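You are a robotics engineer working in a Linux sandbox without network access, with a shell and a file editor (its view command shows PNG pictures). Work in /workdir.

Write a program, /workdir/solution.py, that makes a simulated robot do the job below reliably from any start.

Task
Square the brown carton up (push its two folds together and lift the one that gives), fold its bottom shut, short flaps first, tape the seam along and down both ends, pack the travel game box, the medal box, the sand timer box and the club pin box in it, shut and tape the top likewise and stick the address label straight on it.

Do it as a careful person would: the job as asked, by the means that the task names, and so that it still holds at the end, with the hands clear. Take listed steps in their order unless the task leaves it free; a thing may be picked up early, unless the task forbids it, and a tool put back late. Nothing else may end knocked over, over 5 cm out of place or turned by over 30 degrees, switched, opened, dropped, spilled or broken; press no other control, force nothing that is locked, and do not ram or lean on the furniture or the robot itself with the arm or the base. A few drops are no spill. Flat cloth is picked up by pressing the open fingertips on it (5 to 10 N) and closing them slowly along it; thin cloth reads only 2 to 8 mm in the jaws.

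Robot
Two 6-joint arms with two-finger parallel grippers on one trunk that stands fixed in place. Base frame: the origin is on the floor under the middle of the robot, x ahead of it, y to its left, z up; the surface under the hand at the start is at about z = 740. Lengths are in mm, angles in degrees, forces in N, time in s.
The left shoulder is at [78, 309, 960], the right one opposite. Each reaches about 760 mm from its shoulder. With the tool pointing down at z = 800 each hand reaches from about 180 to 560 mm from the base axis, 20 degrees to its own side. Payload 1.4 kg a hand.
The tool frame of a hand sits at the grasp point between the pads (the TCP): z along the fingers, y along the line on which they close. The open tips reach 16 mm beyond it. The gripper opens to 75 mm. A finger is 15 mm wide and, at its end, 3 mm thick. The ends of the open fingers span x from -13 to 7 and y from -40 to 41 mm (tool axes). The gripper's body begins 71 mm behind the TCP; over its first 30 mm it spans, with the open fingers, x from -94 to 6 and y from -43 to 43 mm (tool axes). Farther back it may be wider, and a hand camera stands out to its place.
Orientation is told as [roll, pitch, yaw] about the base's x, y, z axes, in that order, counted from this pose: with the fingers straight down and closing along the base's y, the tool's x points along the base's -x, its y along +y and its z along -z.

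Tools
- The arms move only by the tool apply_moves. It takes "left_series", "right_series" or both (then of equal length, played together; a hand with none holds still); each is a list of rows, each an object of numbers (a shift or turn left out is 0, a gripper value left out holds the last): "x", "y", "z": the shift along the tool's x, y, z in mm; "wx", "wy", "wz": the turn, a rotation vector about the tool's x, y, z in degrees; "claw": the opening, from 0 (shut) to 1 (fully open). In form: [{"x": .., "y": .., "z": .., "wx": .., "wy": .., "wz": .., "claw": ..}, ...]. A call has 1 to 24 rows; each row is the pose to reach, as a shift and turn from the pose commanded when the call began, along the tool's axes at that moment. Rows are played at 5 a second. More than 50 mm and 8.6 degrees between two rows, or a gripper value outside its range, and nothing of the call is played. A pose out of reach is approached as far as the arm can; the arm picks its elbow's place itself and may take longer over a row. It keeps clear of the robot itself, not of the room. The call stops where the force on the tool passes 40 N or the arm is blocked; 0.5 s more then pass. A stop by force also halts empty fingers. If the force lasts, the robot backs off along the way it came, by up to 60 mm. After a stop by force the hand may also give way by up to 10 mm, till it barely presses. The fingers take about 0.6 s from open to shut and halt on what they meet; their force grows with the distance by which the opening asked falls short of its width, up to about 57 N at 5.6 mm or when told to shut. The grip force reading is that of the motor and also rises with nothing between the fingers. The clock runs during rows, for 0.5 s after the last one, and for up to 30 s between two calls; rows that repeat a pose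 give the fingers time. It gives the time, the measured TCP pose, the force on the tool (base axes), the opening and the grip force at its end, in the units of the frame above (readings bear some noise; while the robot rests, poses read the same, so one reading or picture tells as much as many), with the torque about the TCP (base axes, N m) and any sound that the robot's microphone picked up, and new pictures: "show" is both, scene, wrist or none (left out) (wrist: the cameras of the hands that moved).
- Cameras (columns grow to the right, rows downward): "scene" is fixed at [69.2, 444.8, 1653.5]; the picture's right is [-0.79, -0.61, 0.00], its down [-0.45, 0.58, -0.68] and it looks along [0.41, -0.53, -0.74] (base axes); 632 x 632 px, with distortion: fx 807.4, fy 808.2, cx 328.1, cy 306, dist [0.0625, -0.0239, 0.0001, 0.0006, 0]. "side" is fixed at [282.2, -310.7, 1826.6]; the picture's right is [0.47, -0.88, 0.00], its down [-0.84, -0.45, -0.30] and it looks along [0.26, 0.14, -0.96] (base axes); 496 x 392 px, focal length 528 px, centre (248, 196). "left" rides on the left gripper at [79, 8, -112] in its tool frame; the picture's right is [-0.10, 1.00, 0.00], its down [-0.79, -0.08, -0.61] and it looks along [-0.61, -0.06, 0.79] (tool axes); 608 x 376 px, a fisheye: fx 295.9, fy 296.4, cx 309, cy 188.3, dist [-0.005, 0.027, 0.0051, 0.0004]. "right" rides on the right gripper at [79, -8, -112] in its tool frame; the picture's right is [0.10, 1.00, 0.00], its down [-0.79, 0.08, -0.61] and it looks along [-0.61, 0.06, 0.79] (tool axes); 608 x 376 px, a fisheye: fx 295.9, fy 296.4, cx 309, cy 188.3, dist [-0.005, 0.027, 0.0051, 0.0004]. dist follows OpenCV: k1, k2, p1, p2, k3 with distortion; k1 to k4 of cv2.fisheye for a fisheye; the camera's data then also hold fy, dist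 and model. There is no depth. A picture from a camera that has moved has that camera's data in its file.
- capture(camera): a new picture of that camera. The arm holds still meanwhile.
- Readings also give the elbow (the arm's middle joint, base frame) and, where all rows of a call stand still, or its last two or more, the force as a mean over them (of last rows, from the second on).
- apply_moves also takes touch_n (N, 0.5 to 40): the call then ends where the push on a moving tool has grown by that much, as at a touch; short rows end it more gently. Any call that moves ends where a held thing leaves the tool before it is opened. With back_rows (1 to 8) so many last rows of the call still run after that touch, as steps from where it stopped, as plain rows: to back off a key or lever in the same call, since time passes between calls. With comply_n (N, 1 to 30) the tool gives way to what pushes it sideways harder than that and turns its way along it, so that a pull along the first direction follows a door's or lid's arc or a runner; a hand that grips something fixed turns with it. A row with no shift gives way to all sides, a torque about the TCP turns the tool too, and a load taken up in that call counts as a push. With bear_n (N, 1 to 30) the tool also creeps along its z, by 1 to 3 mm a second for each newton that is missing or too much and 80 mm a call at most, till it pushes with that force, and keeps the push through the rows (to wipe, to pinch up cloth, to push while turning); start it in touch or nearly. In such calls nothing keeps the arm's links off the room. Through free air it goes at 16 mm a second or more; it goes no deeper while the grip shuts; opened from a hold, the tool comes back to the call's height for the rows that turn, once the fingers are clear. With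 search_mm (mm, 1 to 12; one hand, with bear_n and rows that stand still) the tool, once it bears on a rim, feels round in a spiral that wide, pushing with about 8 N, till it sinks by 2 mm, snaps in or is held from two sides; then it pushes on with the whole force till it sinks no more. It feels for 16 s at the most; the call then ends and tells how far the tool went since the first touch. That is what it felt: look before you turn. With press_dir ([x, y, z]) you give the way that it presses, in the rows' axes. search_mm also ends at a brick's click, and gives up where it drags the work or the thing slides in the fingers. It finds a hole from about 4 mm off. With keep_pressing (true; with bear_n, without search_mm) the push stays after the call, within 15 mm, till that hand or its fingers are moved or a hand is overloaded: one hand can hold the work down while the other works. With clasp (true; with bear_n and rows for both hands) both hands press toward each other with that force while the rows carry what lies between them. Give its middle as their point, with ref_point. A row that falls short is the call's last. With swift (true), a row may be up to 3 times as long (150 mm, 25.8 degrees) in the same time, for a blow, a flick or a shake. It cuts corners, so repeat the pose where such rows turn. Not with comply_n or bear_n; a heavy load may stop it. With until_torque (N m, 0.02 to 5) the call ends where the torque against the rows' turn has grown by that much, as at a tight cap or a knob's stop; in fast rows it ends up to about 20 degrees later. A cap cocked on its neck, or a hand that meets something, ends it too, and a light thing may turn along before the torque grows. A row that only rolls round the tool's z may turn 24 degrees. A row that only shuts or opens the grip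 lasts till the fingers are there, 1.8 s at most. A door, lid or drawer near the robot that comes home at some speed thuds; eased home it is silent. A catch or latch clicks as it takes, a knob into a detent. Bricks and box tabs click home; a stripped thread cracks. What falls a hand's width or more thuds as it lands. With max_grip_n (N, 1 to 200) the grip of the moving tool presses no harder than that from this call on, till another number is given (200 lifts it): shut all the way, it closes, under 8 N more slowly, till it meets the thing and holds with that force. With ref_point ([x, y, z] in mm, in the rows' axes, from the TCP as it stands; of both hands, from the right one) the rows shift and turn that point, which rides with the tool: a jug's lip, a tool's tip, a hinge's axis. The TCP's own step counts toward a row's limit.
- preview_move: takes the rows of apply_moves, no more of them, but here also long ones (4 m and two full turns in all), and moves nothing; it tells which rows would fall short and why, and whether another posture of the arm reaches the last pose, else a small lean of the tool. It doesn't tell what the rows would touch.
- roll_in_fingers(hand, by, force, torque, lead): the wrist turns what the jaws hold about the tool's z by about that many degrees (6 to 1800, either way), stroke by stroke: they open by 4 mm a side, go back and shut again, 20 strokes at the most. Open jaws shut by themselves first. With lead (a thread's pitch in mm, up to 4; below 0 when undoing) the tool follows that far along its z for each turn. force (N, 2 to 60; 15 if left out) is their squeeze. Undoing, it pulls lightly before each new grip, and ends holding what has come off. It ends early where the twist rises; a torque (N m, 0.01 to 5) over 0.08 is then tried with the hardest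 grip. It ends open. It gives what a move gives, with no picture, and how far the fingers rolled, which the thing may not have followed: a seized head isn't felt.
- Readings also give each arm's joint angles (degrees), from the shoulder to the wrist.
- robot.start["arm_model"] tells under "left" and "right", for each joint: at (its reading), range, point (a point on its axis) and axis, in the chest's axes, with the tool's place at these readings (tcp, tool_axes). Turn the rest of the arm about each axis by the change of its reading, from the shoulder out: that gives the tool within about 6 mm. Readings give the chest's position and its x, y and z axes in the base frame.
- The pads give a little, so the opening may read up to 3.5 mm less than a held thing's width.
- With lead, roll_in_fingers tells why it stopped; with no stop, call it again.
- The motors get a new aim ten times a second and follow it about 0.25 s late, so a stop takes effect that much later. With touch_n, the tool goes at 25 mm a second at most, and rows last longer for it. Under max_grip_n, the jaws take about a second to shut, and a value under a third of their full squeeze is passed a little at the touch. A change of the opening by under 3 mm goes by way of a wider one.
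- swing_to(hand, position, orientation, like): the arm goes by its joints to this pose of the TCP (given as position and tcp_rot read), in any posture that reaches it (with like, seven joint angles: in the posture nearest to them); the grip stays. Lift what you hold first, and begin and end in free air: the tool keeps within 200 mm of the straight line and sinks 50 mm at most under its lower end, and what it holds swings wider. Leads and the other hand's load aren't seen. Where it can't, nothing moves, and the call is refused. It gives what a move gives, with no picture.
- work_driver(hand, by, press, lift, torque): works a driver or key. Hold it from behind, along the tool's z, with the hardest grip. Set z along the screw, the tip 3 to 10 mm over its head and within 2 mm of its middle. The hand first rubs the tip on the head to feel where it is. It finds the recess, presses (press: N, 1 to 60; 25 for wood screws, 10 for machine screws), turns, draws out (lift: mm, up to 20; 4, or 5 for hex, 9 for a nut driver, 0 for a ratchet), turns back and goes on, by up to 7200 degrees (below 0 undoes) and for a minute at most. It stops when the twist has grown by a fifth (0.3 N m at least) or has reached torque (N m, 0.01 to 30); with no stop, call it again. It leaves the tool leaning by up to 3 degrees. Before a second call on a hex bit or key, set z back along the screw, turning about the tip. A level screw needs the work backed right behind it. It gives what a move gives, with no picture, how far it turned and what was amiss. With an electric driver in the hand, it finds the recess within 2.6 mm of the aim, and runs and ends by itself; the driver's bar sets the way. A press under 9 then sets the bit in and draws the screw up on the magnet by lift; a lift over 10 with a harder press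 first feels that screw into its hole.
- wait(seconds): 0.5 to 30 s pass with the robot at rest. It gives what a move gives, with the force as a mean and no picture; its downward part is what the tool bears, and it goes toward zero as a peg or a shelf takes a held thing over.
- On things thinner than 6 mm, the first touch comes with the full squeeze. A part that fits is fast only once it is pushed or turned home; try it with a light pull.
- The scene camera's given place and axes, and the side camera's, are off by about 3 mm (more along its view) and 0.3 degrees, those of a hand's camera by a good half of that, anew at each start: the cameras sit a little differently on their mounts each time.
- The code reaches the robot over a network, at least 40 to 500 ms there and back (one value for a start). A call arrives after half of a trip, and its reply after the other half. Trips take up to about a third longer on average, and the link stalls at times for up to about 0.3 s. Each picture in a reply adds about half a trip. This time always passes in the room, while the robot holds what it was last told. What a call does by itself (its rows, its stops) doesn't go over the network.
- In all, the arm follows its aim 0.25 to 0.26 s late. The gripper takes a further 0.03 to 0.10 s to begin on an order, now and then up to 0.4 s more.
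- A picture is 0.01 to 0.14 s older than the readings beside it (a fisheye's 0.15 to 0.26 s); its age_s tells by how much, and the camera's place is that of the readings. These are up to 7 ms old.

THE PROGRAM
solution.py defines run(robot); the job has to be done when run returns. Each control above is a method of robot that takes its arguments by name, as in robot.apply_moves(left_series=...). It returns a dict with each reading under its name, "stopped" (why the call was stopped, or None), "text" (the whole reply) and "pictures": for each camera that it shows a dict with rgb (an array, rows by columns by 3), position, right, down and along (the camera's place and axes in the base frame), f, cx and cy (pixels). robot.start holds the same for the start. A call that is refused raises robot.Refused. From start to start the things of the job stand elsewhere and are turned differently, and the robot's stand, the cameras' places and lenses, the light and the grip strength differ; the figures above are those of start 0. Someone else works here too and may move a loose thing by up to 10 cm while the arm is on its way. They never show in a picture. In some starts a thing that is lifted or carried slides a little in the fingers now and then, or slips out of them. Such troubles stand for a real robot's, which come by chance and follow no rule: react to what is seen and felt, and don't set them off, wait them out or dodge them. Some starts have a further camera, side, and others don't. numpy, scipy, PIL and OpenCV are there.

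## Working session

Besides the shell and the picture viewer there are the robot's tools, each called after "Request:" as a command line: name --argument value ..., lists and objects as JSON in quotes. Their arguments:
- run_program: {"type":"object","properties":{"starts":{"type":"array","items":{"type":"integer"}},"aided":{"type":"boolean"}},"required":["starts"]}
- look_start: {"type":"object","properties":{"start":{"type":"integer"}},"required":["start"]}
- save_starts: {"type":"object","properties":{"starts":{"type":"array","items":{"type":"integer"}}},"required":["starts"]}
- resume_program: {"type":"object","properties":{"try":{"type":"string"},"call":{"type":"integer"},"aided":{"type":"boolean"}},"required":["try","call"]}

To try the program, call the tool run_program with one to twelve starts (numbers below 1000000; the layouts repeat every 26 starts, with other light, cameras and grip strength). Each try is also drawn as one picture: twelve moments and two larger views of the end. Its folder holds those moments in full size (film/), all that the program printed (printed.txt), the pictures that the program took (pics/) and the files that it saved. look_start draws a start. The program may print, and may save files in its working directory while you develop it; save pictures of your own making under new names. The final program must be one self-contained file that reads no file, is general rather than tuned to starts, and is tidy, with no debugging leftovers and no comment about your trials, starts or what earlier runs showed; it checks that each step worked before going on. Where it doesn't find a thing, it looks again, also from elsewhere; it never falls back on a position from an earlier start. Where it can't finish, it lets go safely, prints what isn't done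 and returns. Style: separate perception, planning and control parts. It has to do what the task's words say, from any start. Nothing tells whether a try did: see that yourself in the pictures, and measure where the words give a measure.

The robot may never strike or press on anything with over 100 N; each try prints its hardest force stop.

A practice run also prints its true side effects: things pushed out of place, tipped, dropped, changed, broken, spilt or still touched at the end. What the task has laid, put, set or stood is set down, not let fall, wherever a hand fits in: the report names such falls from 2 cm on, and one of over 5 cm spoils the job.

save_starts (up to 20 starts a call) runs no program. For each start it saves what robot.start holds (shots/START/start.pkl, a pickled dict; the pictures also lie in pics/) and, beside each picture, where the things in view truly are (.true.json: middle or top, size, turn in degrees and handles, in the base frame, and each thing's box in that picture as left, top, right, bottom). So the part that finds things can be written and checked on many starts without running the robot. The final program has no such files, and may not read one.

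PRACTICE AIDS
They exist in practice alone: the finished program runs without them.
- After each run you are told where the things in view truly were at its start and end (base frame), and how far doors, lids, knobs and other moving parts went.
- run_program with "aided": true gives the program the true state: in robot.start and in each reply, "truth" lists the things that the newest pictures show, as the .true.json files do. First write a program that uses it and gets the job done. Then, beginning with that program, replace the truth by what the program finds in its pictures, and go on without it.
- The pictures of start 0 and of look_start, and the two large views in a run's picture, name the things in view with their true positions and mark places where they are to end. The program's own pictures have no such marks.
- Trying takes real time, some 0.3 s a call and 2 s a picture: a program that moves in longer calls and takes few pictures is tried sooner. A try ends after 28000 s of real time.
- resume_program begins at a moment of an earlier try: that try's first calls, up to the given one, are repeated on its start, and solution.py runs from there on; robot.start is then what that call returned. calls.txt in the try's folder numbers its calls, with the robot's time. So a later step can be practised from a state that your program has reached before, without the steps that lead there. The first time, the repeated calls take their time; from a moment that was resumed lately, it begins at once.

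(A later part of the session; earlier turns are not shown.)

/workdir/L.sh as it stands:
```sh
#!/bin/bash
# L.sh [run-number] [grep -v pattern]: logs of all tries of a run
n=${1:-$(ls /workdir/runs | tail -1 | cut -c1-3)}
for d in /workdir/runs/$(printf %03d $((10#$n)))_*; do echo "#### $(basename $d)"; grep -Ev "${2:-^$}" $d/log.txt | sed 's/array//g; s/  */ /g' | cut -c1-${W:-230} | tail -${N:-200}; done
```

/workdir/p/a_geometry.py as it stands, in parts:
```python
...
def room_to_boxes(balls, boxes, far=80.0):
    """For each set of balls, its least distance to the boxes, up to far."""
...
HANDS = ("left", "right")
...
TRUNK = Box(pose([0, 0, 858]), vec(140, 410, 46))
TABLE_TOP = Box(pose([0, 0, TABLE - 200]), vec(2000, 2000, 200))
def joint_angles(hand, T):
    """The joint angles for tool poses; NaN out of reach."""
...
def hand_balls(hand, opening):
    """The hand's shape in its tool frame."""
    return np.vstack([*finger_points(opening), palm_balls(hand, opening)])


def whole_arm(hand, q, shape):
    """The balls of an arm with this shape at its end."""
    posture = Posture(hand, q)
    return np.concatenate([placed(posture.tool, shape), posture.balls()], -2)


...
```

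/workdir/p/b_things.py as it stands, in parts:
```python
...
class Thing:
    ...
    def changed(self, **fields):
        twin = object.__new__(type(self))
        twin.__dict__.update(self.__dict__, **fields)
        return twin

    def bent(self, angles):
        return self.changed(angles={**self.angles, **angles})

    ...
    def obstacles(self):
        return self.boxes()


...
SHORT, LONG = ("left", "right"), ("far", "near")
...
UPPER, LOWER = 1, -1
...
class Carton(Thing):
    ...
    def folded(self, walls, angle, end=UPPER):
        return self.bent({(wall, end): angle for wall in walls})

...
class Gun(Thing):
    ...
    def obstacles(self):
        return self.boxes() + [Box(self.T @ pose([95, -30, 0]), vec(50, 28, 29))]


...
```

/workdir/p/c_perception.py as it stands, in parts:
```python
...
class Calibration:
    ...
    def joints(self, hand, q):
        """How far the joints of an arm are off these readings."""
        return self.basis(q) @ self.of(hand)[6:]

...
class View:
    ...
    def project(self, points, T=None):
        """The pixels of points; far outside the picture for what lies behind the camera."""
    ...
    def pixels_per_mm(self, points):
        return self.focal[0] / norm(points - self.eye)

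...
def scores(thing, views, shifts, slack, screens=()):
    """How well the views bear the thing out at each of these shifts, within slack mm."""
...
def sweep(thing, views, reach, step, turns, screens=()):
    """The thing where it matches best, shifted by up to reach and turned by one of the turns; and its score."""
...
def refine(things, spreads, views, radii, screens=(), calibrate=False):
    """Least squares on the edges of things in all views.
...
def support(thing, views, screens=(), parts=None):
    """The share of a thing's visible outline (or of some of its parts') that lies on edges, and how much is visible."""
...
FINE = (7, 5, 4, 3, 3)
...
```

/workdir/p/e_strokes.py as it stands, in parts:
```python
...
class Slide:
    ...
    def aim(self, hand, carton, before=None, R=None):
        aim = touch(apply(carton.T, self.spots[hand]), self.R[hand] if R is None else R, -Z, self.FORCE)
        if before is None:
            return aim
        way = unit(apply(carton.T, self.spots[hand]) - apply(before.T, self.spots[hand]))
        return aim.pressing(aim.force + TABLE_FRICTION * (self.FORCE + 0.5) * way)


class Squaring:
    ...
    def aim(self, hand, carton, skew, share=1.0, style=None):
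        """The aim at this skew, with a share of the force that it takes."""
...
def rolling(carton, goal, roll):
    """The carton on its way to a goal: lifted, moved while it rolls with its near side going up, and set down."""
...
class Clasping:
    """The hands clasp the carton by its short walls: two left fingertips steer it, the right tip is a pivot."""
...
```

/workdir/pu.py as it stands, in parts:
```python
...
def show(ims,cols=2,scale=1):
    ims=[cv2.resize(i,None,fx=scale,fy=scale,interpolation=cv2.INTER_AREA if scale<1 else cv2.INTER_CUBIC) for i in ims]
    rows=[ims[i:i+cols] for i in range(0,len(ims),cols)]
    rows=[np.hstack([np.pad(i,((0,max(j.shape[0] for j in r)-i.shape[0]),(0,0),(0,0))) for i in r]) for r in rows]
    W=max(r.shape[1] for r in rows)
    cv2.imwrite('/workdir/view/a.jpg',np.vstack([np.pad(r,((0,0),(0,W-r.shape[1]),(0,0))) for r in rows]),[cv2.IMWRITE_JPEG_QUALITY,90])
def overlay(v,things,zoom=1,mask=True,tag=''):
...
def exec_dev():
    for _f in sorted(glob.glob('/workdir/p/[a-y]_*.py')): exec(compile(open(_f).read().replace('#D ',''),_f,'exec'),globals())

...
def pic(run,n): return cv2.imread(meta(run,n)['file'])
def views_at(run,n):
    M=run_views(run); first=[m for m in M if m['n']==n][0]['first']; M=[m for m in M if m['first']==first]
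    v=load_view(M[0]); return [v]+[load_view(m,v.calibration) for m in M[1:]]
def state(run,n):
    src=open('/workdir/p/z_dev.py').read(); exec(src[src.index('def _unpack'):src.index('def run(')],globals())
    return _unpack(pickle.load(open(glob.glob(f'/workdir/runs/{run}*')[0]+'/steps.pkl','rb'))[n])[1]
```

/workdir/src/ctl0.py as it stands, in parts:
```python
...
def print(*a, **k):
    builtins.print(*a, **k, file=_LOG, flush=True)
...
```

```bash
cd /workdir; ./L.sh 47 'locate r|learnt' | head -190
```

```text
#### 047_start27
[0] == 0 find the things t=0
[25] carton (([ 365.4, -264. , 746.1]), -88.7)
[25] tape gun (([ 524. , -592.8, 769. ]), 16.6)
[25] address label (([611.6, 99. , 814.1]), 1.3)
[25] travel game box (([504.1, 97.8, 757. ]), 8.3)
[25] medal box (([474. , 213.5, 753. ]), 76.1)
[25] sand timer box (([296.7, 220.5, 757. ]), 99.1)
[25] club pin box (([326.7, 80.7, 752. ]), 5.3)
[25] edge 250.0 walls [815, 760, 750, 750, 745, 735, 730, 725, 720, 720, 720, 835] [ 0.1 -0.1 -2.2 -0.1 0.1 0. -0.4 -0.3 -0.1 -1.1 -0.4 2.9] [ 0.1 0.9 1.4 -0.1 0.1 0. 0. 0.4 -0.2 -1.4 0.7 0.6]
[25] done, cpu 11
[25] == 1 square the carton up t=45
[25] place [ 410. -170. 865.5] -57 flat [ 367. -261.6 746.1] -89
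[30] truth [ 362. -263. 746.5] -89.0 fbf0 ftf0 kbf0 ktf0 kw178 lbf0 ltf0 lw2 rbf0 rw2
[35] rise [np.float64(-2.6), np.float64(-3.3)]
[38] square (2,) (([ 0.7, 2.9, -2.5]), ([ 0.5, -11.2, -2.3])) (([ 1.7, -12.2, -2.3]), ([-0.8, 9.8, -0.2]))
[39] square (5, 8) (([ 0.7, 3.3, -2.9]), ([ 0.7, -15.3, -2.5])) (([ 1.1, -12.6, -1.9]), ([-0.9, 13.7, -1.4]))
[40] square (12, 20) (([ 0.4, 1.6, -1.6]), ([ 0.7, -11.7, -2.7])) (([ 2. , -7.3, -0.1]), ([-0.5, 10.6, 0.5]))
[41] square (30, 40, 50) (([ 0.3, 0.5, -1. ]), ([-0. , -4.5, -1.5])) (([-2.8, 19.8, -3. ]), ([ 0.2, 9.7, -1.8]))
[42] square (60, 70, 80, 90) (([-1.7, -2.9, 0.5]), ([ 0.1, -5.2, -3.9])) (([6.3, 2.7, 0.5]), ([ 0.2, 3.4, -8.1]))
[43] square (100,) (([-1.9, -4. , 1.1]), ([-0.1, -1.6, -4.1])) (([ 4.4, 7.4, -2.8]), ([ 0.4, 2. , -4.9]))
[45] over [-0.6 8.5 -7.4] [ 0.1 2.1 -3.8]
[46] [ 359. -126.5 802. ] -92.0 fbf0 kbf0 ktf0 kw49 lbf0 ltf0 lw131 rbf0 rw131
[55] truth [ 359. -172.5 818.5] -91.0 fbf0 kbf0 ktf0 kw92 lbf0 ltf0 lw88 rbf0 rtf0 rw88
[55] done, cpu 4
[55] == 2 stand it bottom up t=157
[62] truth [ 359. -172.5 818.5] -91.0 kbf0 ktf0 kw92 lbf0 ltf0 lw88 rbf0 rtf0 rw88
[64] clasp (([ 2.9, 3.5, -3.9]), ([-0. , -5.1, 0.2])) (([-0.9, -1.3, -3.1]), ([ 0.3, 5.9, -0.2]))
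[65] roll 1 (([ 2.6, 3.6, -1.7]), ([-0.2, -4.7, 0.8])) (([-1.7, -2. , -2.1]), ([-0.5, 5. , 0.5]))
[66] [ 366.2 -178.5 836.3] [ 359.5 -174.5 835. ] -90.0 kbf0 ktf0 kw92 lbf0 ltf0 lw88 rbf0 rtf0 rw88
[67] roll 3 (([ 2.1, 3.7, -1.3]), ([-0.6, -3.1, 2. ])) (([-0.2, -1.1, -0.2]), ([-0.7, 5.7, 0.3]))
[68] roll 5 (([-0.2, 2.6, -0.2]), ([ 0.8, -4.4, 1.4])) (([ 0. , -2. , -0.7]), ([-1.1, 5.3, 0.2]))
[69] [ 380.8 -175.6 888.6] [ 372.5 -173. 886. ] -80.0 kbf0 ktf0 kw92 lbf0 ltf0 lw88 rbf0 rtf0 rw88
[70] roll 7 (([-2.2, 1.9, 0. ]), ([ 1. , -4. , 1.2])) (([ 1.2, -1.4, -1.7]), ([-1.2, 5.9, -0.3]))
[71] roll 9 (([-4.4, 0.7, -0.7]), ([ 1. , -3.5, 1.9])) (([ 0.9, -2.2, -0.9]), ([-1.4, 5.5, -0.4]))
[72] [ 395.4 -172.8 905.9] [ 387. -170. 895.] -71.0 fbf0 kbf0 kw87 lbf0 ltf0 lw93 rbf0 rtf0 rw93
[73] roll 11 (([-2.7, 1.2, 1.4]), ([ 1.6, -2.9, 2.6])) (([ 1.5, -2.2, 0.6]), ([-1.7, 5.4, -0.5]))
[74] roll 13 (([-3.2, -0.3, 2.2]), ([ 2.6, -4.7, 1.3])) (([ 2. , -2.8, 0.6]), ([-2.6, 4.6, 0.3]))
[75] [ 410. -170. 883.5] [ 395. -171. 876.] -61.0 fbf0 kbf0 kw87 lbf0 ltf0 lw93 rbf0 rtf0 rw93
[76] down (([-3.2, 1.8, -5.7]), ([ 2.5, -4.7, 0.5])) (([ 0.1, -4. , -5.2]), ([-2.5, 4.3, -0.4]))
[82] truth [ 396. -171.5 866. ] -61.0 fbf0 ftf1 kbf0 kw86 lbf0 ltf0 lw94 rbf0 rw94
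[82] done, cpu 4
[82] == 3 fold the short flaps of the bottom t=196
[88] truth [ 396. -171.5 866. ] -61.0 fbf0 kbf0 kw86 lbf0 ltf0 lw94 rbf0 rtf0 rw94
[92] fold 8 (([-2.6, 4. , -3.4]), ([ 1. , -1.1, 0.6])) (([ 1.1, -1.7, 0.3]), ([-1.8, 2.3, -0.4]))
[93] fold 15 (([-1.9, 3.7, -3.1]), ([ 1. , -0.9, 1.1])) (([0.4, 0.1, 0.1]), ([-2.1, 3.3, -1. ]))
[94] fold 22 (([ 0.2, 1. , -3.1]), ([ 1.3, -1.3, 0.4])) (([-1.3, 2.7, 2.7]), ([-2. , 3.8, -1.5]))
[95] fold 33 (([-0.4, 0.4, -3.2]), ([ 1.3, -1.4, -0.1])) (([-3.6, 3.9, 0.4]), ([-2.5, 4.1, -2.3]))
[96] fold 44 (([-0.5, 0.5, -3.5]), ([ 1.4, -1.6, -0.9])) (([-1.6, 1.5, 4. ]), ([-2.4, 2.9, -1.7]))
[97] fold 55 (([-0.6, -0.2, -2.2]), ([ 1.7, -1.9, -1.7])) (([-3.9, 4. , 2.5]), ([-2.3, 3.5, -2.9]))
[98] fold 66 (([ 0.4, -0.1, -1. ]), ([ 1.5, -1.6, -2. ])) (([-4.9, 4.4, 1. ]), ([-2.3, 3.5, -3.3]))
[99] fold 77 (([ 2.3, -2.6, 3.5]), ([ 1.3, -1.2, -1.8])) (([-4.7, 2.3, -1.6]), ([-2.1, 3.1, -4. ]))
[100] fold 88 (([ 5.1, -4.9, 8.3]), ([ 1. , -0.5, -1.1])) (([-1.7, 0.3, 1.5]), ([-1.8, 2.2, -3.9]))
[101] fold 99 (([ 3.5, -4.2, 8.7]), ([0.3, 0.5, 0.4])) (([ 9.4, -2.5, 1.6]), ([-0.1, 0.7, -2.9]))
[102] fold 100 (([ 2.6, -4. , 7.6]), ([0.3, 0.5, 1. ])) (([ 7.8, -1.8, 3.5]), ([ 0.4, 0. , -2. ]))
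[104] [ 392. -166.5 867. ] -59.0 fbf-2 kbf0 kw88 lbf1 ltf0 lw92 rbf101 rtf0 rw92
[109] fold 14 (([ 0.7, 0.6, -0. ]), ([ 2.3, -2.7, -0.8])) (([ 0.3, -1.1, -1.3]), ([-1.9, 2.6, -0.2]))
[110] fold 21 (([-0.1, -0.6, 0.5]), ([ 2.4, -3.1, -1.3])) (([ 0.4, -1.1, -0.9]), ([-2.6, 2.9, 0. ]))
[111] fold 32 (([-0.2, 0. , 2.3]), ([ 1.9, -2.3, -1.5])) (([ 0.5, -1.1, -0.4]), ([-2.3, 2.3, 0.2]))
[112] fold 43 (([ 4.3, -4.7, 6.3]), ([ 2.3, -2.8, -2.3])) (([ 0.1, -0.1, -0.7]), ([-1.9, 2. , 0.2]))
[113] fold 54 (([ 4.7, -6.9, 9.2]), ([ 2.3, -3. , -2.6])) (([-2. , 0.9, -1. ]), ([-1.7, 1.5, 0.3]))
[114] fold 65 (([ 4.1, -6. , 7.7]), ([ 2.3, -2.9, -3. ])) (([-1.9, 1.7, 0.3]), ([-1.1, 1.4, 0.1]))
[115] fold 76 (([ 3.2, -4.5, 5.5]), ([ 1.7, -2.1, -2.8])) (([-2.9, 2.6, 2. ]), ([-1.6, 1.3, -0.2]))
[116] fold 87 (([-0.3, -0.3, 1.6]), ([ 0.9, -0.9, -2.5])) (([-3.4, 3.2, 1.4]), ([-1. , 1.2, -0.4]))
[117] fold 98 (([-3.6, 3. , -2.4]), ([-0.3, 0.3, -2.3])) (([ 2.5, -0.3, 1.4]), ([-0.8, 0.9, -0.3]))
[118] fold 100 (([-2.6, 1.7, 1.5]), ([-1. , 1.3, -1.2])) (([ 3.1, -1.2, 1.5]), ([-0.7, 0.6, -0. ]))
[120] [ 394. -167.5 866. ] -59.0 fbf-1 kbf0 kw93 lbf104 ltf0 lw87 rbf60 rtf0 rw87
[127] truth [ 394.5 -168. 866. ] -59.0 fbf-1 kbf0 ktf0 kw93 lbf61 ltf0 lw87 rbf60 rw87
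[127] FAILED Traceback (most recent call last):
 File "solution.py", line 2438, in run
 try: job.attempt(step) if hasattr(job, "attempt") else step()
 ~~~~^^
 File "solution.py", line 2220, in fold_short_flaps
 self.fold(SHORT)
 ~~~~~~~~~^^^^^^^
 File "solution.py", line 2178, in fold
 raise Trouble("a flap does not stay folded")
<run_path>.Trouble: a flap does not stay folded

#### 047_start32
[0] == 0 find the things t=0
[25] carton (([ 449.1, -248.9, 746.1]), -100.1)
[25] tape gun (([ 505. , -554.7, 769. ]), 4.4)
[25] address label (([626.6, 119. , 814.5]), 17.0)
[25] travel game box (([530.2, 18.1, 757. ]), 86.0)
[25] medal box (([448.5, 53.2, 753. ]), 102.6)
[25] sand timer box (([368.7, 164.8, 757. ]), 75.9)
[25] club pin box (([535.3, 147.4, 752. ]), 99.9)
[25] edge 295.0 walls [845, 835, 835, 855, 785, 780, 780, 775, 765, 765, 775] [ 0.3 -0.9 4.2 -0. -0. -0. -2.2 1.8 -1. 2.7 -2.9 0.3] [ 0.5 0.8 -1. -0.1 0. -0. 0.5 -0.8 0.7 -2.2 -0.3 -3.8]
[25] done, cpu 11
[25] == 1 square the carton up t=53
[25] place [ 410. -170. 865.5] -57 flat [ 448.5 -250.4 746.1] -100
[26] travel left miss [2.9 0.8 7.4] 0.8
[28] truth ['[531.0, 16.0, 757.0] -95.0']
[32] pick miss [ 1.9 -0.6 -3.7]
[33] width 51.9 52.0
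[36] held: turn 20 shift 12.0,24.0 support 0.50/115
[36] truth ['[439.0, 245.0, 799.0] -61.0'] seen (([427.8, 254.4, 771. ]), ([ -2.4, 0.7, -25.9, 1. ]), ([ 0.7, -20.7, -0.7]))
[41] put miss [ 9.7 -2.1 9.1]
[46] truth ['[439.0, 243.0, 757.0] -59.0']
[49] truth ['[450.0, 52.0, 753.0] -78.0']
[54] pick miss [-0.1 0.9 -3.2]
[55] width 49.2 50.0
[58] held: turn 0 shift -4.0,12.0 support 0.98/58
[58] truth ['[342.0, 319.0, 794.0] -90.0'] seen (([334.3, 321.1, 786.7]), ([ 4. , -1.5, -11.6, 1. ]), ([-0. , -0.4, -0.1]))
[60] put miss [4.9 0.6 3.7]
[65] truth ['[340.0, 323.0, 753.0] -90.0']
[70] truth [ 445. -252. 746.5] -101.0 fbf0 ftf0 kbf0 kw178 lbf0 ltf0 lw2 rbf0 rtf0 rw2
[73] rise [np.float64(-5.5), np.float64(-3.3)]
[76] square (2,) (([ 1.9, 4.8, -0.6]), ([ -2.2, -10.2, -2.3])) (([ 2. , -15.6, -0.7]), ([ 1.7, 9.1, -0.1]))
[77] square (5, 8) (([ 3.2, 6.7, -0.4]), ([ -2.8, -13.7, -1.9])) (([ 2.5, -15.9, 1.2]), ([ 2.2, 13. , -0.7]))
[78] square (12, 20) (([ 2.5, 4.9, -0.3]), ([ -2.1, -10.1, -2.5])) (([ 2.2, -10.4, 1.9]), ([ 1.7, 9.8, -0.1]))
[79] square (30, 40, 50) (([2.1, 1.4, 0.3]), ([-1. , -4.5, -2.6])) (([ 5.9, 18.8, 0.8]), ([ 1.8, 9.3, -2.4]))
[80] square (60, 70, 80, 90) (([-2. , -9.6, 1.4]), ([-0.8, -6. , -3.4])) (([ 2.4, -5.2, 0.7]), ([ 1.3, 2.6, -4.9]))
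[81] square (100,) (([ -1.7, -10.9, 2.3]), ([ 0.3, -2.7, -3.5])) (([ 4.9, 7.5, -1.3]), ([ 0.8, 1.7, -5.1]))
[83] over [ 0.1 4.2 -7.2] [ 0.8 1.1 -4. ]
[84] [479.5 -98.5 806.5] -102.0 kbf0 ktf0 kw53 lbf0 ltf1 lw127 rbf0 rtf0 rw127
[93] truth [ 465.5 -154.5 818. ] -102.0 kbf0 ktf0 kw98 lbf0 ltf1 lw82 rbf0 rtf0 rw82
[93] done, cpu 5
[93] == 2 stand it bottom up t=226
[95] travel left miss [-0.4 1. -9.9] 3.7
[99] truth [ 465.5 -154.5 818. ] -102.0 fbf0 ftf0 kw98 lbf0 ltf1 lw82 rbf0 rtf0 rw82
[100] TEXT ['stopped in row 2 (left hand): the force on the tool passed its limit at 40 N (the readings are from after the stop); the commanded pose is now the measured one']
[100] FAILED tion.py", line 1815, in servo
 self.move(goals, step, **options)
 ~~~~~~~~~^^^^^^^^^^^^^^^^^^^^^^^^
 File "solution.py", line 1811, in move
 self.play({hand: path[1:] + path[-1:] * rest for hand, path in paths.items()}, openings, **options)
 ~~~~~~~~~^^^^^^^^^^^^^^^^^^^^^^^^^^^^^^^^^^^^^^^^^^^^^^^^^^^^^^^^^^^^^^^^^^^^^^^^^^^^^^^^^^^^^^^^^^
 File "solution.py", line 1777, in play
 self.send({hand: series[first:first + 24] for hand, series in rows.items()}, openings or {}, options)
 ~~~~~~~~~^^^^^^^^^^^^^^^^^^^^^^^^^^^^^^^^^^^^^^^^^^^^^^^^^^^^^^^^^^^^^^^^^^^^^^^^^^^^^^^^^^^^^^^^^^^^
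 File "solution.py", line 1795, in send
 raise Stopped(self.reading["stopped"] or "a row was out of reach")
<run_path>.Stopped: stopped in row 2 (left hand): the force on the tool passed its limit at 40 N (the readings are from after the stop); the commanded pose is now the measured one

#### 047_start38
[0] == 0 find the things t=0
[25] carton (([ 442.9, -282.4, 746.1]), -76.0)
[25] tape gun (([ 554.3, -600.5, 769. ]), 31.0)
[25] address label (([669.5, 42.5, 813.6]), 22.7)
[25] travel game box (([469.9, 33. , 757. ]), 74.7)
[25] medal box (([562.1, 192.5, 753. ]), 9.0)
[25] sand timer box (([419.9, 157.8, 757. ]), 116.2)
[25] club pin box (([356.6, -17.3, 752. ]), 139.7)
[25] edge 295.0 walls [830, 825, 825, 840, 775, 770, 770, 765, 760, 760, 765] [ 0.4 1.3 -1.6 -0. -0. -0. 0.9 -0.7 -0. -2. 1. 1.9] [ 0.8 0.6 0.3 -0.1 0.1 0. -0.6 0.2 -0.3 -0.3 0.1 2.1]
[25] done, cpu 10
[25] == 1 square the carton up t=48
[25] place [ 410. -170. 865.5] -57 flat [ 443.5 -281.3 746.1] -76
[28] truth ['[465.0, 37.0, 757.0] -105.0']
[32] pick miss [-0.4 -0.6 -2.5]
[33] width 51.7 52.0
[36] held: turn -4 shift 0.0,0.0 support 0.99/79
[36] truth ['[425.0, 278.0, 802.0] -30.0'] seen (([433.9, 275.4, 801.8]), ([ 1.4, -0.3, 0.1, 1. ]), ([-1. , 1.3, -0.6]))
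[39] put miss [0.6 0.6 0.5]
[44] truth ['[425.0, 278.0, 757.0] -29.0']
[47] truth ['[350.0, -14.0, 752.0] -39.0']
[49] pick miss [ 1.7 -0.1 -0.2]
[50] width 38.7 40.0
[53] held: turn -4 shift -4.0,0.0 support 1.00/47
[53] truth ['[354.0, 122.0, 801.0] -60.0'] seen (([363. , 120.2, 799. ]), ([4.3, 0. , 0.8, 1. ]), ([-0.3, 1.3, -0.2]))
[58] put miss [-0.5 1. 1.6]
[63] truth ['[352.0, 127.0, 752.0] -60.0']
[68] truth [ 440. -278.5 746.5] -75.0 fbf0 ftf0 kbf0 ktf0 kw178 lbf0 ltf0 lw2 rbf0 rw2
[73] rise [np.float64(1.1), np.float64(-0.8)]
[76] square (2,) (([ 0.2, 1.5, -2.4]), ([ 3.2, -12.1, -3.7])) (([ 5.3, -16. , -7.5]), ([-2.6, 9.4, 0.2]))
[77] square (5, 8) (([ 0.7, 3. , -2.9]), ([ 4. , -15.5, -3.4])) (([ 5.3, -17.3, -4.6]), ([-3.6, 13. , 0. ]))
[78] square (12, 20) (([ 0.7, 1.5, -2.2]), ([ 3.2, -12. , -3.8])) (([ 5.3, -11.9, 0.2]), ([-2.4, 9.8, -0.1]))
[79] square (30, 40, 50) (([ 0.6, 0.3, -1. ]), ([ 1.5, -5.9, -4. ])) (([-4.7, 13.1, -4.5]), ([-2. , 8. , -1.1]))
[80] square (60, 70, 80, 90) (([-0.3, -0.3, 0.2]), ([ 0.8, -4. , -3. ])) (([ 1.4, -9.3, -3.3]), ([-0.3, 2.2, -2.7]))
[81] square (100,) (([-1.5, -2.7, 1.6]), ([-0.2, -1. , -3.9])) (([-0.5, 0.7, -4.1]), ([-0.5, 1.3, -2.5]))
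[83] over [ -1.1 4.2 -13.1] [ 0.3 1.1 -5. ]
[84] [ 411. -160.5 796.5] -76.0 kbf0 ktf0 kw45 lbf0 ltf0 lw135 rbf0 rtf0 rw135
[93] truth [ 423. -208.5 818.5] -76.0 kbf0 ktf0 kw87 lbf0 ltf0 lw93 rbf0 rtf0 rw93
[93] done, cpu 6
[93] == 2 stand it bottom up t=207
[99] truth [ 423. -208.5 818.5] -76.0 kbf0 ktf0 kw87 lbf0 ltf0 lw93 rbf0 rtf0 rw93
[103] clasp (([ 1.8, 4.6, -5.8]), ([ 1.6, -5.1, 0.1])) (([ 1.9, -4.3, -4.7]), ([-1.1, 5.2, 0. ]))
[104] roll 1 (([ 1.8, 4.6, -5.6]), ([ 0.7, -4.2, 1.2])) (([ 1. , -4.7, -4.3]), ([-1.3, 4.8, 0.4]))
[105] [ 426.6 -210.5 836.4] [ 423. -207. 837.] -76.0 kbf0 ktf0 kw90 lbf0 ltf0 lw90 rbf0 rtf0 rw90
[106] roll 3 (([ -5.7, 4.4, -10.4]), ([ 1.9, -6.1, -1. ])) (([ 2.7, -5.7, -1.9]), ([-1.7, 4.6, 0.5]))
[107] roll 5 (([-7.3, 3.6, -4.1]), ([ 0.7, -5. , 0.2])) (([ 3.7, -4.3, -2.3]), ([-1.2, 5.1, 0. ]))
[108] [ 421.1 -197. 888.6] [ 419. -196.5 869. ] -73.0 kbf0 ktf0 kw77 lbf0 ltf0 lw103 rbf0 rtf0 rw103
[109] roll 7 (([-5.2, 4.6, 0.5]), ([-0.3, -2.8, 2.1])) (([ 3.3, -5.5, -1. ]), ([-1.6, 4.7, 0.3]))
[110] roll 9 (([-3.6, 5.4, 0.7]), ([ 0.4, -2.6, 2.2])) (([ 3.2, -9.1, -2. ]), ([-2.1, 3.6, 0.5]))
[111] [ 415.5 -183.5 905.9] [ 404. -191. 878.5] -70.0 kbf0 ktf0 kw69 lbf0 ltf0 lw111 rbf0 rtf0 rw111
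[112] roll 11 (([-1.7, 11.5, -9. ]), ([ 1.5, -1.9, 0.8])) (([ 8.5, -14.1, -7.3]), ([-1.4, 2.7, -0.4]))
[113] roll 13 (([-4.2, 8.1, -7.4]), ([ 2.6, -4.7, -1.8])) (([ 10.1, -16.6, -15.2]), ([-1.3, 3.9, -3.8]))
[114] [ 410. -170. 883.5] [ 403.5 -174.5 873.5] -72.0 fbf0 kbf0 kw57 lbf4 ltf0 lw123 rbf0 rtf-2 rw123
[115] down (([-1.1, 9.2, -9.2]), ([ 3.8, -6.7, -3.2])) (([ 1.6, -16.1, -27. ]), ([-1.8, 5.5, -7.2]))
```

```bash
cd /workdir; cat > t1.py <<'E'
from pu import *
import pu
for run,n in (('047_start27',55),('047_start38',93),('047_start32',93)):
    S=state(run,n); th=S['things']; c=th['carton']; place=S['place']
    boxes=[TRUNK,TABLE_TOP]+S['table'].walls+[b for k,t in th.items() if k!='carton' for b in t.obstacles()]
    p=Clasping(c,place,90,boxes)
    print(run,c.centre,c.yaw,c.angles['skew'],'cost',p.cost); print(' left x,y,z',p.R['left'].T.round(2).tolist()); print(' right',p.R['right'].T.round(2).tolist())
    for pl in rolling(c,place,90)[1::4]:
        print('   ',[joint_angles(h,p.aim(h,pl).T) for h in HANDS])
E
OMP_NUM_THREADS=1 timeout 100 python3 t1.py; ls runs/047_start38; python3 - <<'E'
import sys; sys.path.insert(0,'/workdir')
from pu import *
show([pic('047_start38',n)[100:500,100:560] for n in (105,108,111,114)],2,1.3)
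E
```

```text
047_start27 [ 363.9 -174.3  818.5] -90.8055629421936 86.31446609033823 cost 21.73707631153487
 left x,y,z [[-0.5, 0.61, -0.61], [0.0, 0.71, 0.71], [0.87, 0.35, -0.35]]
 right [[0.39, 0.55, 0.74], [0.9, -0.38, -0.2], [0.17, 0.75, -0.64]]
    [array([ 44.9,  30.3, 142.8, -60.6,  67.9, -57.9]), array([-30.8,  32.6, 121.7,  45.8,  43.2,  78.2])]
    [array([ 43.5,  13.8, 132. , -24. ,  66.1, -31.3]), array([-27. ,  28.6, 111.8,  55.8,  42. ,  83.7])]
    [array([ 39.6,  14.5, 125.2, -15. ,  58.1,  -2.9]), array([-23.2,  30.9, 103. ,  58.2,  41.1,  89.1])]
    [array([ 36.3,  24.4, 130.3, -37.3,  50.5,  30.9]), array([-19.6,  37.6,  97.3,  53. ,  40.5,  94.6])]
047_start38 [ 425.9 -211.3  818.3] -76.25000639706379 92.93620073361296 cost 20.370427715226008
 left x,y,z [[-0.5, 0.61, -0.61], [0.0, 0.71, 0.71], [0.87, 0.35, -0.35]]
 right [[-0.98, 0.05, -0.2], [-0.11, 0.66, 0.74], [0.17, 0.75, -0.64]]
    [array([ 52.3,  36. , 130.3, -55.5,  88.4, -49.7]), array([-21.7,  49.5,  76.9,  64. ,  40.8, -28.6])]
    [array([ 48. ,  19.4, 125. , -24.9,  78.4, -23.7]), array([-19.3,  44.6,  73.1,  69.9,  40.4, -24.9])]
    [array([ 41.9,  16.8, 122.8, -17.1,  64. ,   1.6]), array([-16.7,  42.8,  72.2,  69.6,  40.2, -21. ])]
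    [array([ 36.3,  24.4, 130.3, -37.3,  50.5,  30.9]), array([-14. ,  43.1,  76.8,  61.4,  40. , -16.8])]
047_start32 [ 465.6 -157.1  818.5] -101.47175459391569 85.71637657823459 cost 17.862555281219276
 left x,y,z [[-0.34, 0.81, -0.47], [0.0, 0.5, 0.87], [0.94, 0.3, -0.17]]
 right [[-0.9, 0.38, 0.2], [0.39, 0.55, 0.74], [0.17, 0.75, -0.64]]
    [array([ 24.6,  50.1, 114.7, -55.9,  32. , -77.6]), array([-17.6,  44.6,  90.6,  50.4,  40.2,   7.6])]
    [array([ 30.7,  27.7, 125.3, -39. ,  47. , -48.4]), array([-18. ,  42.1,  82.1,  61.9,  40.3,   7.1])]
    [array([ 36.1,  18.4, 129.9, -34.2,  56.7, -13.8]), array([-17.4,  42.7,  76.8,  65.9,  40.2,   7.9])]
    [array([ 41.5,  21.9, 139.5, -52.4,  65.4,  23.4]), array([-16.1,  45. ,  78. ,  60.8,  40.1,  10. ])]
calls.txt
film
film.png
log.txt
pics
printed.txt
solution.py
steps.pkl
views.pkl
```

View /workdir/view/a.jpg

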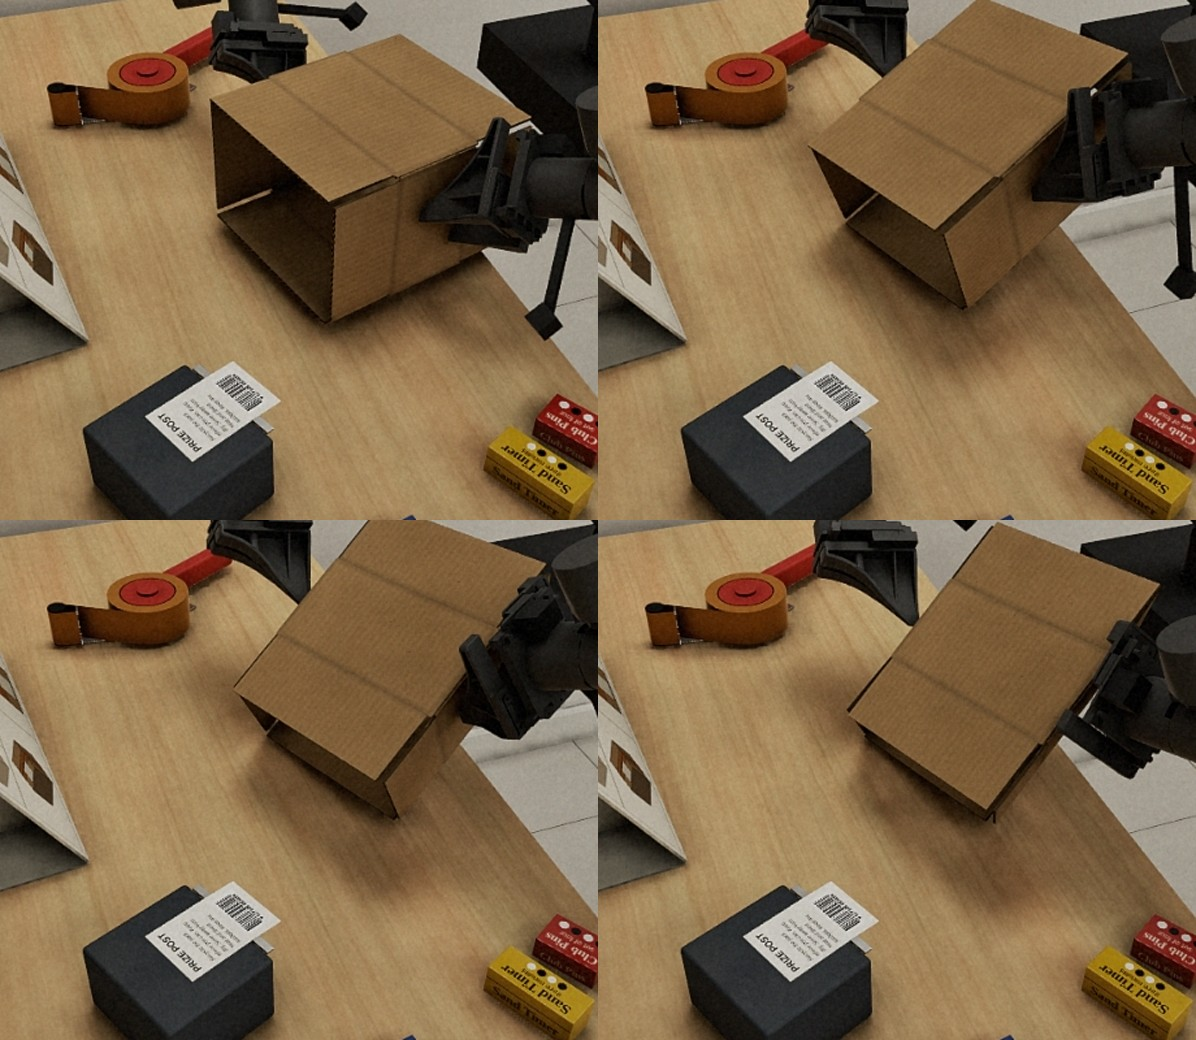

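```bash
cd /workdir; cat exp/standing.py; sed -n 1,45p t_plan.py; cat sub.py
```

```text
class Standing:
    """One hand pinches the upper of the flaps that point toward the robot, and stands the lying carton up by it."""

    FLAP, BITE, OPENING = ("far", LOWER), 26.0, 36.0

    def __init__(self, carton, goal, boxes):
        path = rolling(carton, goal, 90)
        options = along, swing, _ = grid(range(-90, 91, 15), range(-70, 71, 10), (-1, 1))

        def stage(place, back=0.0):
            others = [box for name, box in zip(place.panels(), place.boxes()) if name != self.FLAP]
            return self.aim(place, back, options), boxes + others

        stages = [stage(place) for place in (path[0], *path[1:-1:4])] + [stage(place, 55) for place in (path[0], path[-1])]
        cost = np.abs(along) / 10 + np.abs(swing) / 8
        self.hand, choice = cheapest(HANDS, lambda hand: choose(hand, stages, cost, self.OPENING))
        self.style, self.cost = [option[choice.index] for option in options], choice.cost

    def aim(self, carton, back=0.0, style=None):
        along, swing, flip = style or self.style
        T, length = carton.T @ carton.panels()[self.FLAP].T, carton.T[:3, 0]
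        R = axes(mix(-T[:3, 1], length, swing), y=np.multiply.outer(flip, T[:3, 2]))
        return reach(apply(T, (FLAP / 2 - self.BITE) * Y) + np.multiply.outer(along, length) - back * R[..., 2], R)


exec(open('t_p1.py').read().split("if __name__")[0])
L=pickle.load(open('layouts.pkl','rb'))
def layout(s):
    o=L[s]; edge=245 if s==25 else o['tb'][0]
    bare=np.ones((len(MAP_X),len(MAP_Y)),bool); bare[:,MAP_Y>340]=False; bare[MAP_X>edge+450]=False
    walls=[Box(pose([edge+450+155,-290,TABLE]),vec(155,190,260))]
    things={'carton':Carton(*o['c']),'gun':Gun(o['g']),'label':Label(o['l']),**{n:Item(n,T) for n,T in o['its'].items()}}
    return things,Table(edge,bare,walls)
def P(T): return '(%3.0f,%4.0f,%4.0f)'%(T[0,3],T[1,3],heading(T[:3,0]))
def one(s):
    th,tb=layout(s); out=[f'{s:2d}']; t0=time.process_time()
    def boxes(*wo): return [TRUNK,TABLE_TOP]+tb.walls+[b for n,t in th.items() if n not in wo for b in t.obstacles()]
    try:
        fixed=boxes('carton',*Item.SIZES)
        W=work_place(th['carton'],th['label'],tb,fixed); out.append('W'+P(W.T))
        flat=squaring_place(th['carton'],W,tb,fixed); moved=distance(flat.T,th['carton'].T)>1 or abs(flat.yaw-th['carton'].yaw)>1
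        out.append('S'+P(th['carton'].T)+('->'+P(flat.T) if moved else ''))
        keep=squaring_zones(th['carton'],flat,W)+[work_zone(W)]
        for n in Item.SIZES:
            if room_to_boxes(placed(th[n].T,body(th[n])),keep)<0:
                tr=parking(th[n],tb,boxes(n),keep,ARMS); th[n]=th[n].changed(T=tr.path[-1]); out.append(f'park {n[:5]} {tr.hand[0]}{tr.cost:.0f}')
        if moved: Slide(th['carton'],flat,boxes('carton'))
        th['carton']=W
        g=th['gun']; m=joint_margin(joint_angles('right',g.T@TAPING_GRASP)); out.append(f'gun m{m:.0f}')
        if m<6:
            tr=turning_gun(g,tb,boxes('gun'),[work_zone(W)],ARMS); out.append(f'{P(tr.path[-1])}c{tr.cost:.0f}')
        c=W.folded(WALLS,90,LOWER).resting(); th['carton']=c; packed={}
        for n in Item.SIZES:
            o=n[:5]
            for k in range(4):
                tr,fin=packing(th[n],c,packed,tb,boxes(n,'carton'),ARMS); th[n]=th[n].changed(T=tr.path[-1]); o+=f' {tr.hand[0]}{tr.cost:.0f}'
                if fin: break
            else: o+='!!'
            packed[n]=th[n]; out.append(o)
    except Trouble as e: out.append('FAIL '+str(e))
    print(*out,f'{time.process_time()-t0:.0f}s',flush=True)
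if __name__=='__main__':
    for s in eval(sys.argv[1]): one(s)
def sub(f,a,b):
    f='/workdir/p/'+[n for n in __import__('os').listdir('/workdir/p') if n.startswith(f+'_')][0]
    s=open(f).read(); assert s.count(a)==1,(f,s.count(a),a); open(f,'w').write(s.replace(a,b))
```

```bash
cd /workdir; grep -E 'square|rise|over|truth' runs/047_start46/log.txt | sed 's/array//g; s/  */ /g' | cut -c1-200 | tail -14; grep -E 'square|over' runs/046*/log.txt runs/045*/log.txt | sed 's/array//g; s/  */ /g; s/runs.//; s/log.txt//' | cut -c1-200 | head -50
```

```text
[54] truth ['[513.0, 127.0, 803.0] -90.0'] seen (([511.4, 124.4, 790.9]), ([ 6.3, -0.8, -6.8, 1. ]), ([-0.4, -8.1, -0.1]))
[61] truth ['[507.0, 129.0, 753.0] -90.0']
[66] truth [ 477.5 -242. 746.5] -98.0 fbf0 ftf0 kbf0 ktf0 kw178 lbf0 ltf0 lw2 rbf0 rw2
[70] rise [np.float64(-4.1), np.float64(-3.0)]
[73] square (2,) (([ 4.2, 8.3, -1.8]), ([ -1.2, -10.5, -2.5])) (([ 0.1, -11.7, -1.9]), ([1.5, 9.6, 0. ]))
[74] square (5, 8) (([ 4.3, 9.8, -2.2]), ([ -1.8, -14.1, -2.2])) (([ 1.6, -12.3, 0.7]), ([ 2.2, 13.5, -0.9]))
[75] square (12, 20) (([ 4.1, 7.8, -1.5]), ([ -1.6, -10. , -2.5])) (([-0.1, -5.8, 3.7]), ([ 1.5, 10.3, -0.7]))
[76] square (30, 40, 50) (([ 3.4, 3.7, -0.1]), ([-0.5, -4.6, -2.5])) (([ 1.1, 22.2, 0.2]), ([ 1.2, 9.2, -1.4]))
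[77] square (60, 70, 80, 90) (([-0. , -5.3, 0.7]), ([-0.2, -5.9, -3.9])) (([ 20.4, 70.5, -34.1]), ([ 3.4, 16.6, -9.4]))
[78] square (100,) (([-2.3, -9.1, 1.2]), ([ 0.1, -2.6, -4.4])) (([14.9, 19.7, 0.5]), ([ 1.5, 2.1, -10.4]))
[80] over [-4.4 -0.5 6.4] [-0.2 0.5 -1.1]
[90] truth [ 493.5 -132.5 783.5] -100.0 fbf0 kbf0 ktf0 kw148 lbf0 ltf0 lw32 rbf0 rw32
[96] truth [ 493. -134.5 778.5] -100.0 fbf0 ftf1 kw152 lbf0 ltf0 lw28 rbf0 rtf0 rw28
 ("stand it bottom up", lambda: self.turn(1)), *shut("bottom"), ("turn it over", lambda: self.turn(3)),
045_start26/:[36] == 2 square the carton up t=78
045_start26/:[47] square (2,) (([ 4.6, 5. , -2.5]), ([ 0.3, -11.6, -2.6])) (([ 0.8, -13.5, -0.2]), ([ 0.1, 10. , -0.3]))
045_start26/:[48] square (5,) (([ 5.9, 7.6, -3.2]), ([ -0.4, -15.5, -1.8])) (([ 1.2, -15.2, 3. ]), ([-0.1, 14.7, 0. ]))
045_start27/:[25] == 2 square the carton up t=46
045_start27/:[36] square (2,) (([-1.4, 3.2, -2.4]), ([ 0.4, -11. , -2.2])) (([ 2.7, -13.9, -0.2]), ([-0.7, 9.6, -0.5]))
045_start27/:[37] square (5,) (([-0.9, 4.4, -2.4]), ([ 0.5, -15.3, -1.7])) (([ 2.6, -16. , 1.2]), ([-1. , 14.2, -0.2]))
045_start27/:[38] square (8,) (([-1.3, 6.3, -3.5]), ([ 0.6, -19.8, -1.1])) (([ 2.3, -16.9, 1.3]), ([-1.3, 19.1, -1.1]))
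045_start27/:[39] square (12, 20) (([-1.4, 3.7, -2.1]), ([ 0.5, -14.7, -2.1])) (([ 0.2, -9.7, 4.1]), ([-1.1, 14.2, 0.4]))
045_start27/:[40] square (30, 40, 50) (([-1.1, 1.7, -0.5]), ([ 0.1, -5.8, -2.9])) (([-4.8, 18.3, -3.4]), ([-0.3, 10.6, -3.2]))
045_start27/:[41] square (60, 70, 80, 90) (([-1.1, -1.6, -0.4]), ([ 0. , -4.4, -3.4])) (([-0.6, -7.4, 0.8]), ([ 0.1, 2. , -5.4]))
045_start27/:[42] square (100,) (([-1.4, -2.6, 0.7]), ([-0.2, -0.6, -3.5])) (([-1.7, 2.8, -0.3]), ([-0.2, 1.5, -4.1]))
045_start27/:[44] over [-0.6 2.9 -0.7] [ 0.2 1.5 -2. ]
045_start30/:[113] == 2 square the carton up t=155
```

```bash
cd /workdir; cat > t1.py <<'E'
from pu import *
run='047_start32'
S=state(run,93); th=S['things']; V=views_at(run,99)
v=V[0]; q=v.joints['left']+v.calibration.joints('left',v.joints['left'])
balls=whole_arm('left',q,hand_balls('left',60)); n=len(hand_balls('left',60))
for name,bx in [(k,t.obstacles()) for k,t in th.items()]+[('table',[TABLE_TOP]),('trunk',[TRUNK]),('lab',th['address label'].boxes())]:
    r=room_to_boxes(balls[:,None],bx); i=r.argmin(); print(name,round(r[i],1),i,n,balls[i], th[name].centre if name in th else '')
im=overlay(v,[th['address label'].changed()],1,False)
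for b in balls[n-32:]:
    u=v.project(b[None,:3])[0]; cv2.circle(im,(int(u[0]),int(u[1])),int(b[3]*v.pixels_per_mm(b[:3])),(255,255,0),1)
f=sorted(glob.glob(f'runs/{run}/film/*')); print(f[-3:])
show([im,cv2.imread(f[-1]),cv2.imread(f[-2]),overlay(V[1],[],1,False)],2,.9)
E
OMP_NUM_THREADS=1 timeout 100 python3 t1.py
```

```text
carton 27.3 60 153 [479.3 -14.7 799.1   0. ] [ 465.6 -157.1  818.5]
tape gun 80.0 0 153 [507.7 -20.4 855.    0. ] [ 505.4 -555.6  769. ]
address label 18.7 152 153 [558.6 131.6 819.8  17. ] [625.1 116.5 815.1]
travel game box 77.8 145 153 [431.3 171.  879.6  30. ] [442.3 244.  757. ]
medal box 80.0 0 153 [507.7 -20.4 855.    0. ] [334.4 327.2 753. ]
sand timer box 79.2 122 153 [410.1  57.  826.9   8. ] [370.6 163.1 757. ]
club pin box 38.8 152 153 [558.6 131.6 819.8  17. ] [536.8 146.4 752. ]
table 46.5 115 153 [472.3  59.5 786.5   0. ] 
trunk 56.1 153 153 [ 125.9  274.1 1002.1   42. ] 
lab -4.7 152 153 [558.6 131.6 819.8  17. ] 
['runs/047_start32/film/09_187s.png', 'runs/047_start32/film/10_226s.png', 'runs/047_start32/film/11_246s.png']
```

View /workdir/view/a.jpg

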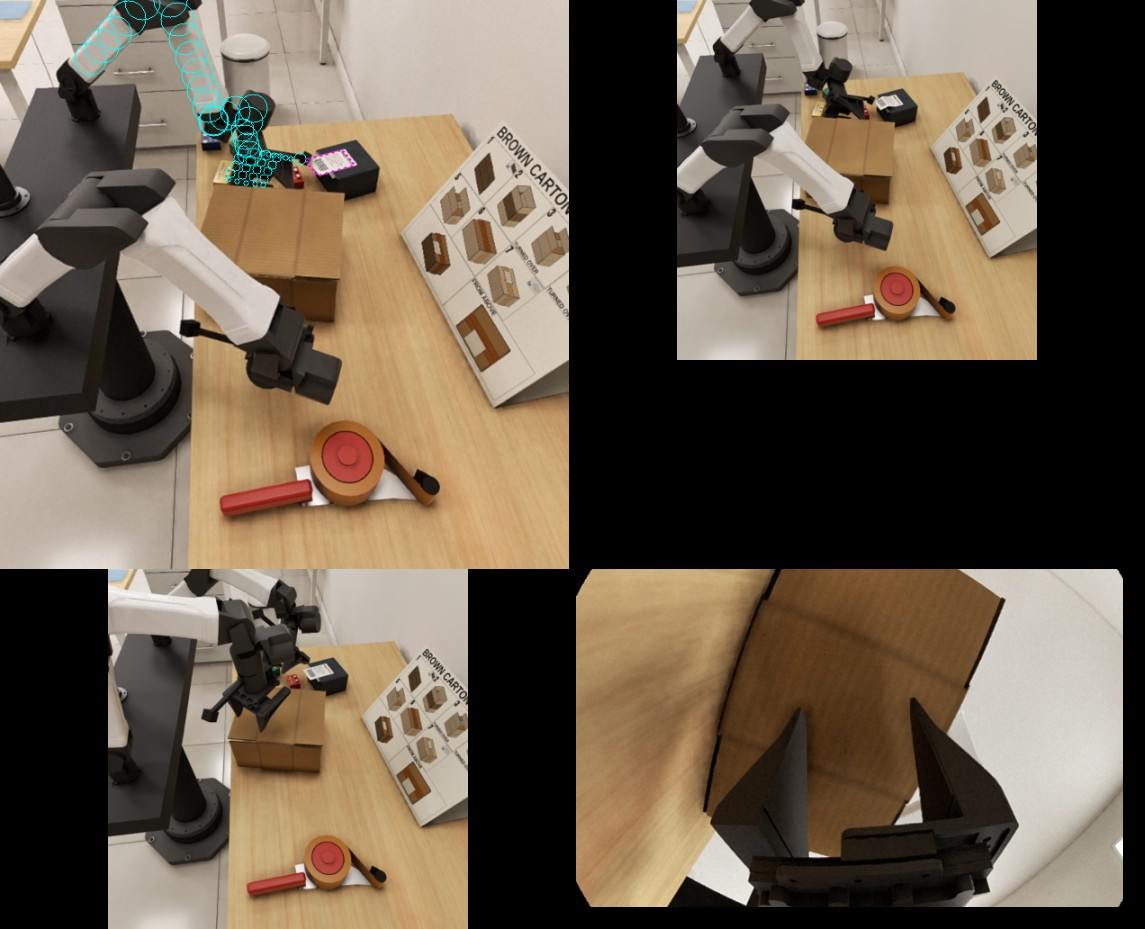

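```bash
cd /workdir; cat > t1.py <<'E'
from pu import *
exec_dev()
def log(*a): print(*a)
run='047_start27'
S=state(run,82); th=S['things']; V=views_at(run,127)
screens=[b for k,t in th.items() if k!='carton' for b in t.obstacles()]
c=th['carton'].folded(SHORT,58); print(c.centre,c.yaw,c.angles['skew'])
keys=[(w,UPPER) for w in SHORT]
g,_=sweep(c,V,16,4,range(-8,9,4),screens); print(g.centre,g.yaw)
t,=refine([g],[{**g.SPREAD,'skew':3,**dict.fromkeys(keys,5.)}],V,FINE,screens); print(t.centre,t.yaw,[round(t.angles[k]) for k in ['skew']+keys],support(t,V,screens),[v.own_error for v in V])
for k in keys:
    for v in V:
        print(k,v.camera,[int(scores(t.bent({k:a}),[v],np.zeros((1,3)),3,screens)[0]-scores(t.bent({k:0}),[v],np.zeros((1,3)),3,screens)[0]) for a in range(0,111,10)])
show([overlay(v,[t],1.5,True) for v in V[1:]],1)
E
OMP_NUM_THREADS=1 timeout 100 python3 t1.py
```

```text
[ 403.7 -173.   865.5] -60.25009542056916 94.43334627562533
[ 399.7 -165.   865.5] -60.25009542056916
[ 400.4 -168.   865.5] -59.37400908406977 [90, 60, 60] (np.float64(0.7996108949416343), np.int64(514)) [array([-0.2,  0. , -0. , -0. , -0. , -0. ]), array([-0.7, -1.1,  2.1,  0.1, -0. ,  0. ]), array([-1.6,  0.5,  0.2,  0. , -0.2,  0. ])]
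('left', 1) scene [0, 1, 1, 1, 1, 0, 0, 0, 0, 0, 0, 0]
('left', 1) left [0, 3, 14, 16, 16, 17, 16, 3, 0, -1, -1, -3]
('left', 1) right [0, 3, 3, 11, 3, 4, 14, 14, 13, 9, 9, 8]
('right', 1) scene [0, 0, 0, -1, -1, -1, -1, -1, -1, -1, -1, -1]
('right', 1) left [0, 0, -2, -1, -3, 0, 11, 3, 2, 4, 6, 6]
('right', 1) right [0, -3, 0, 2, 0, 8, 6, 3, 3, 1, 1, 1]
```

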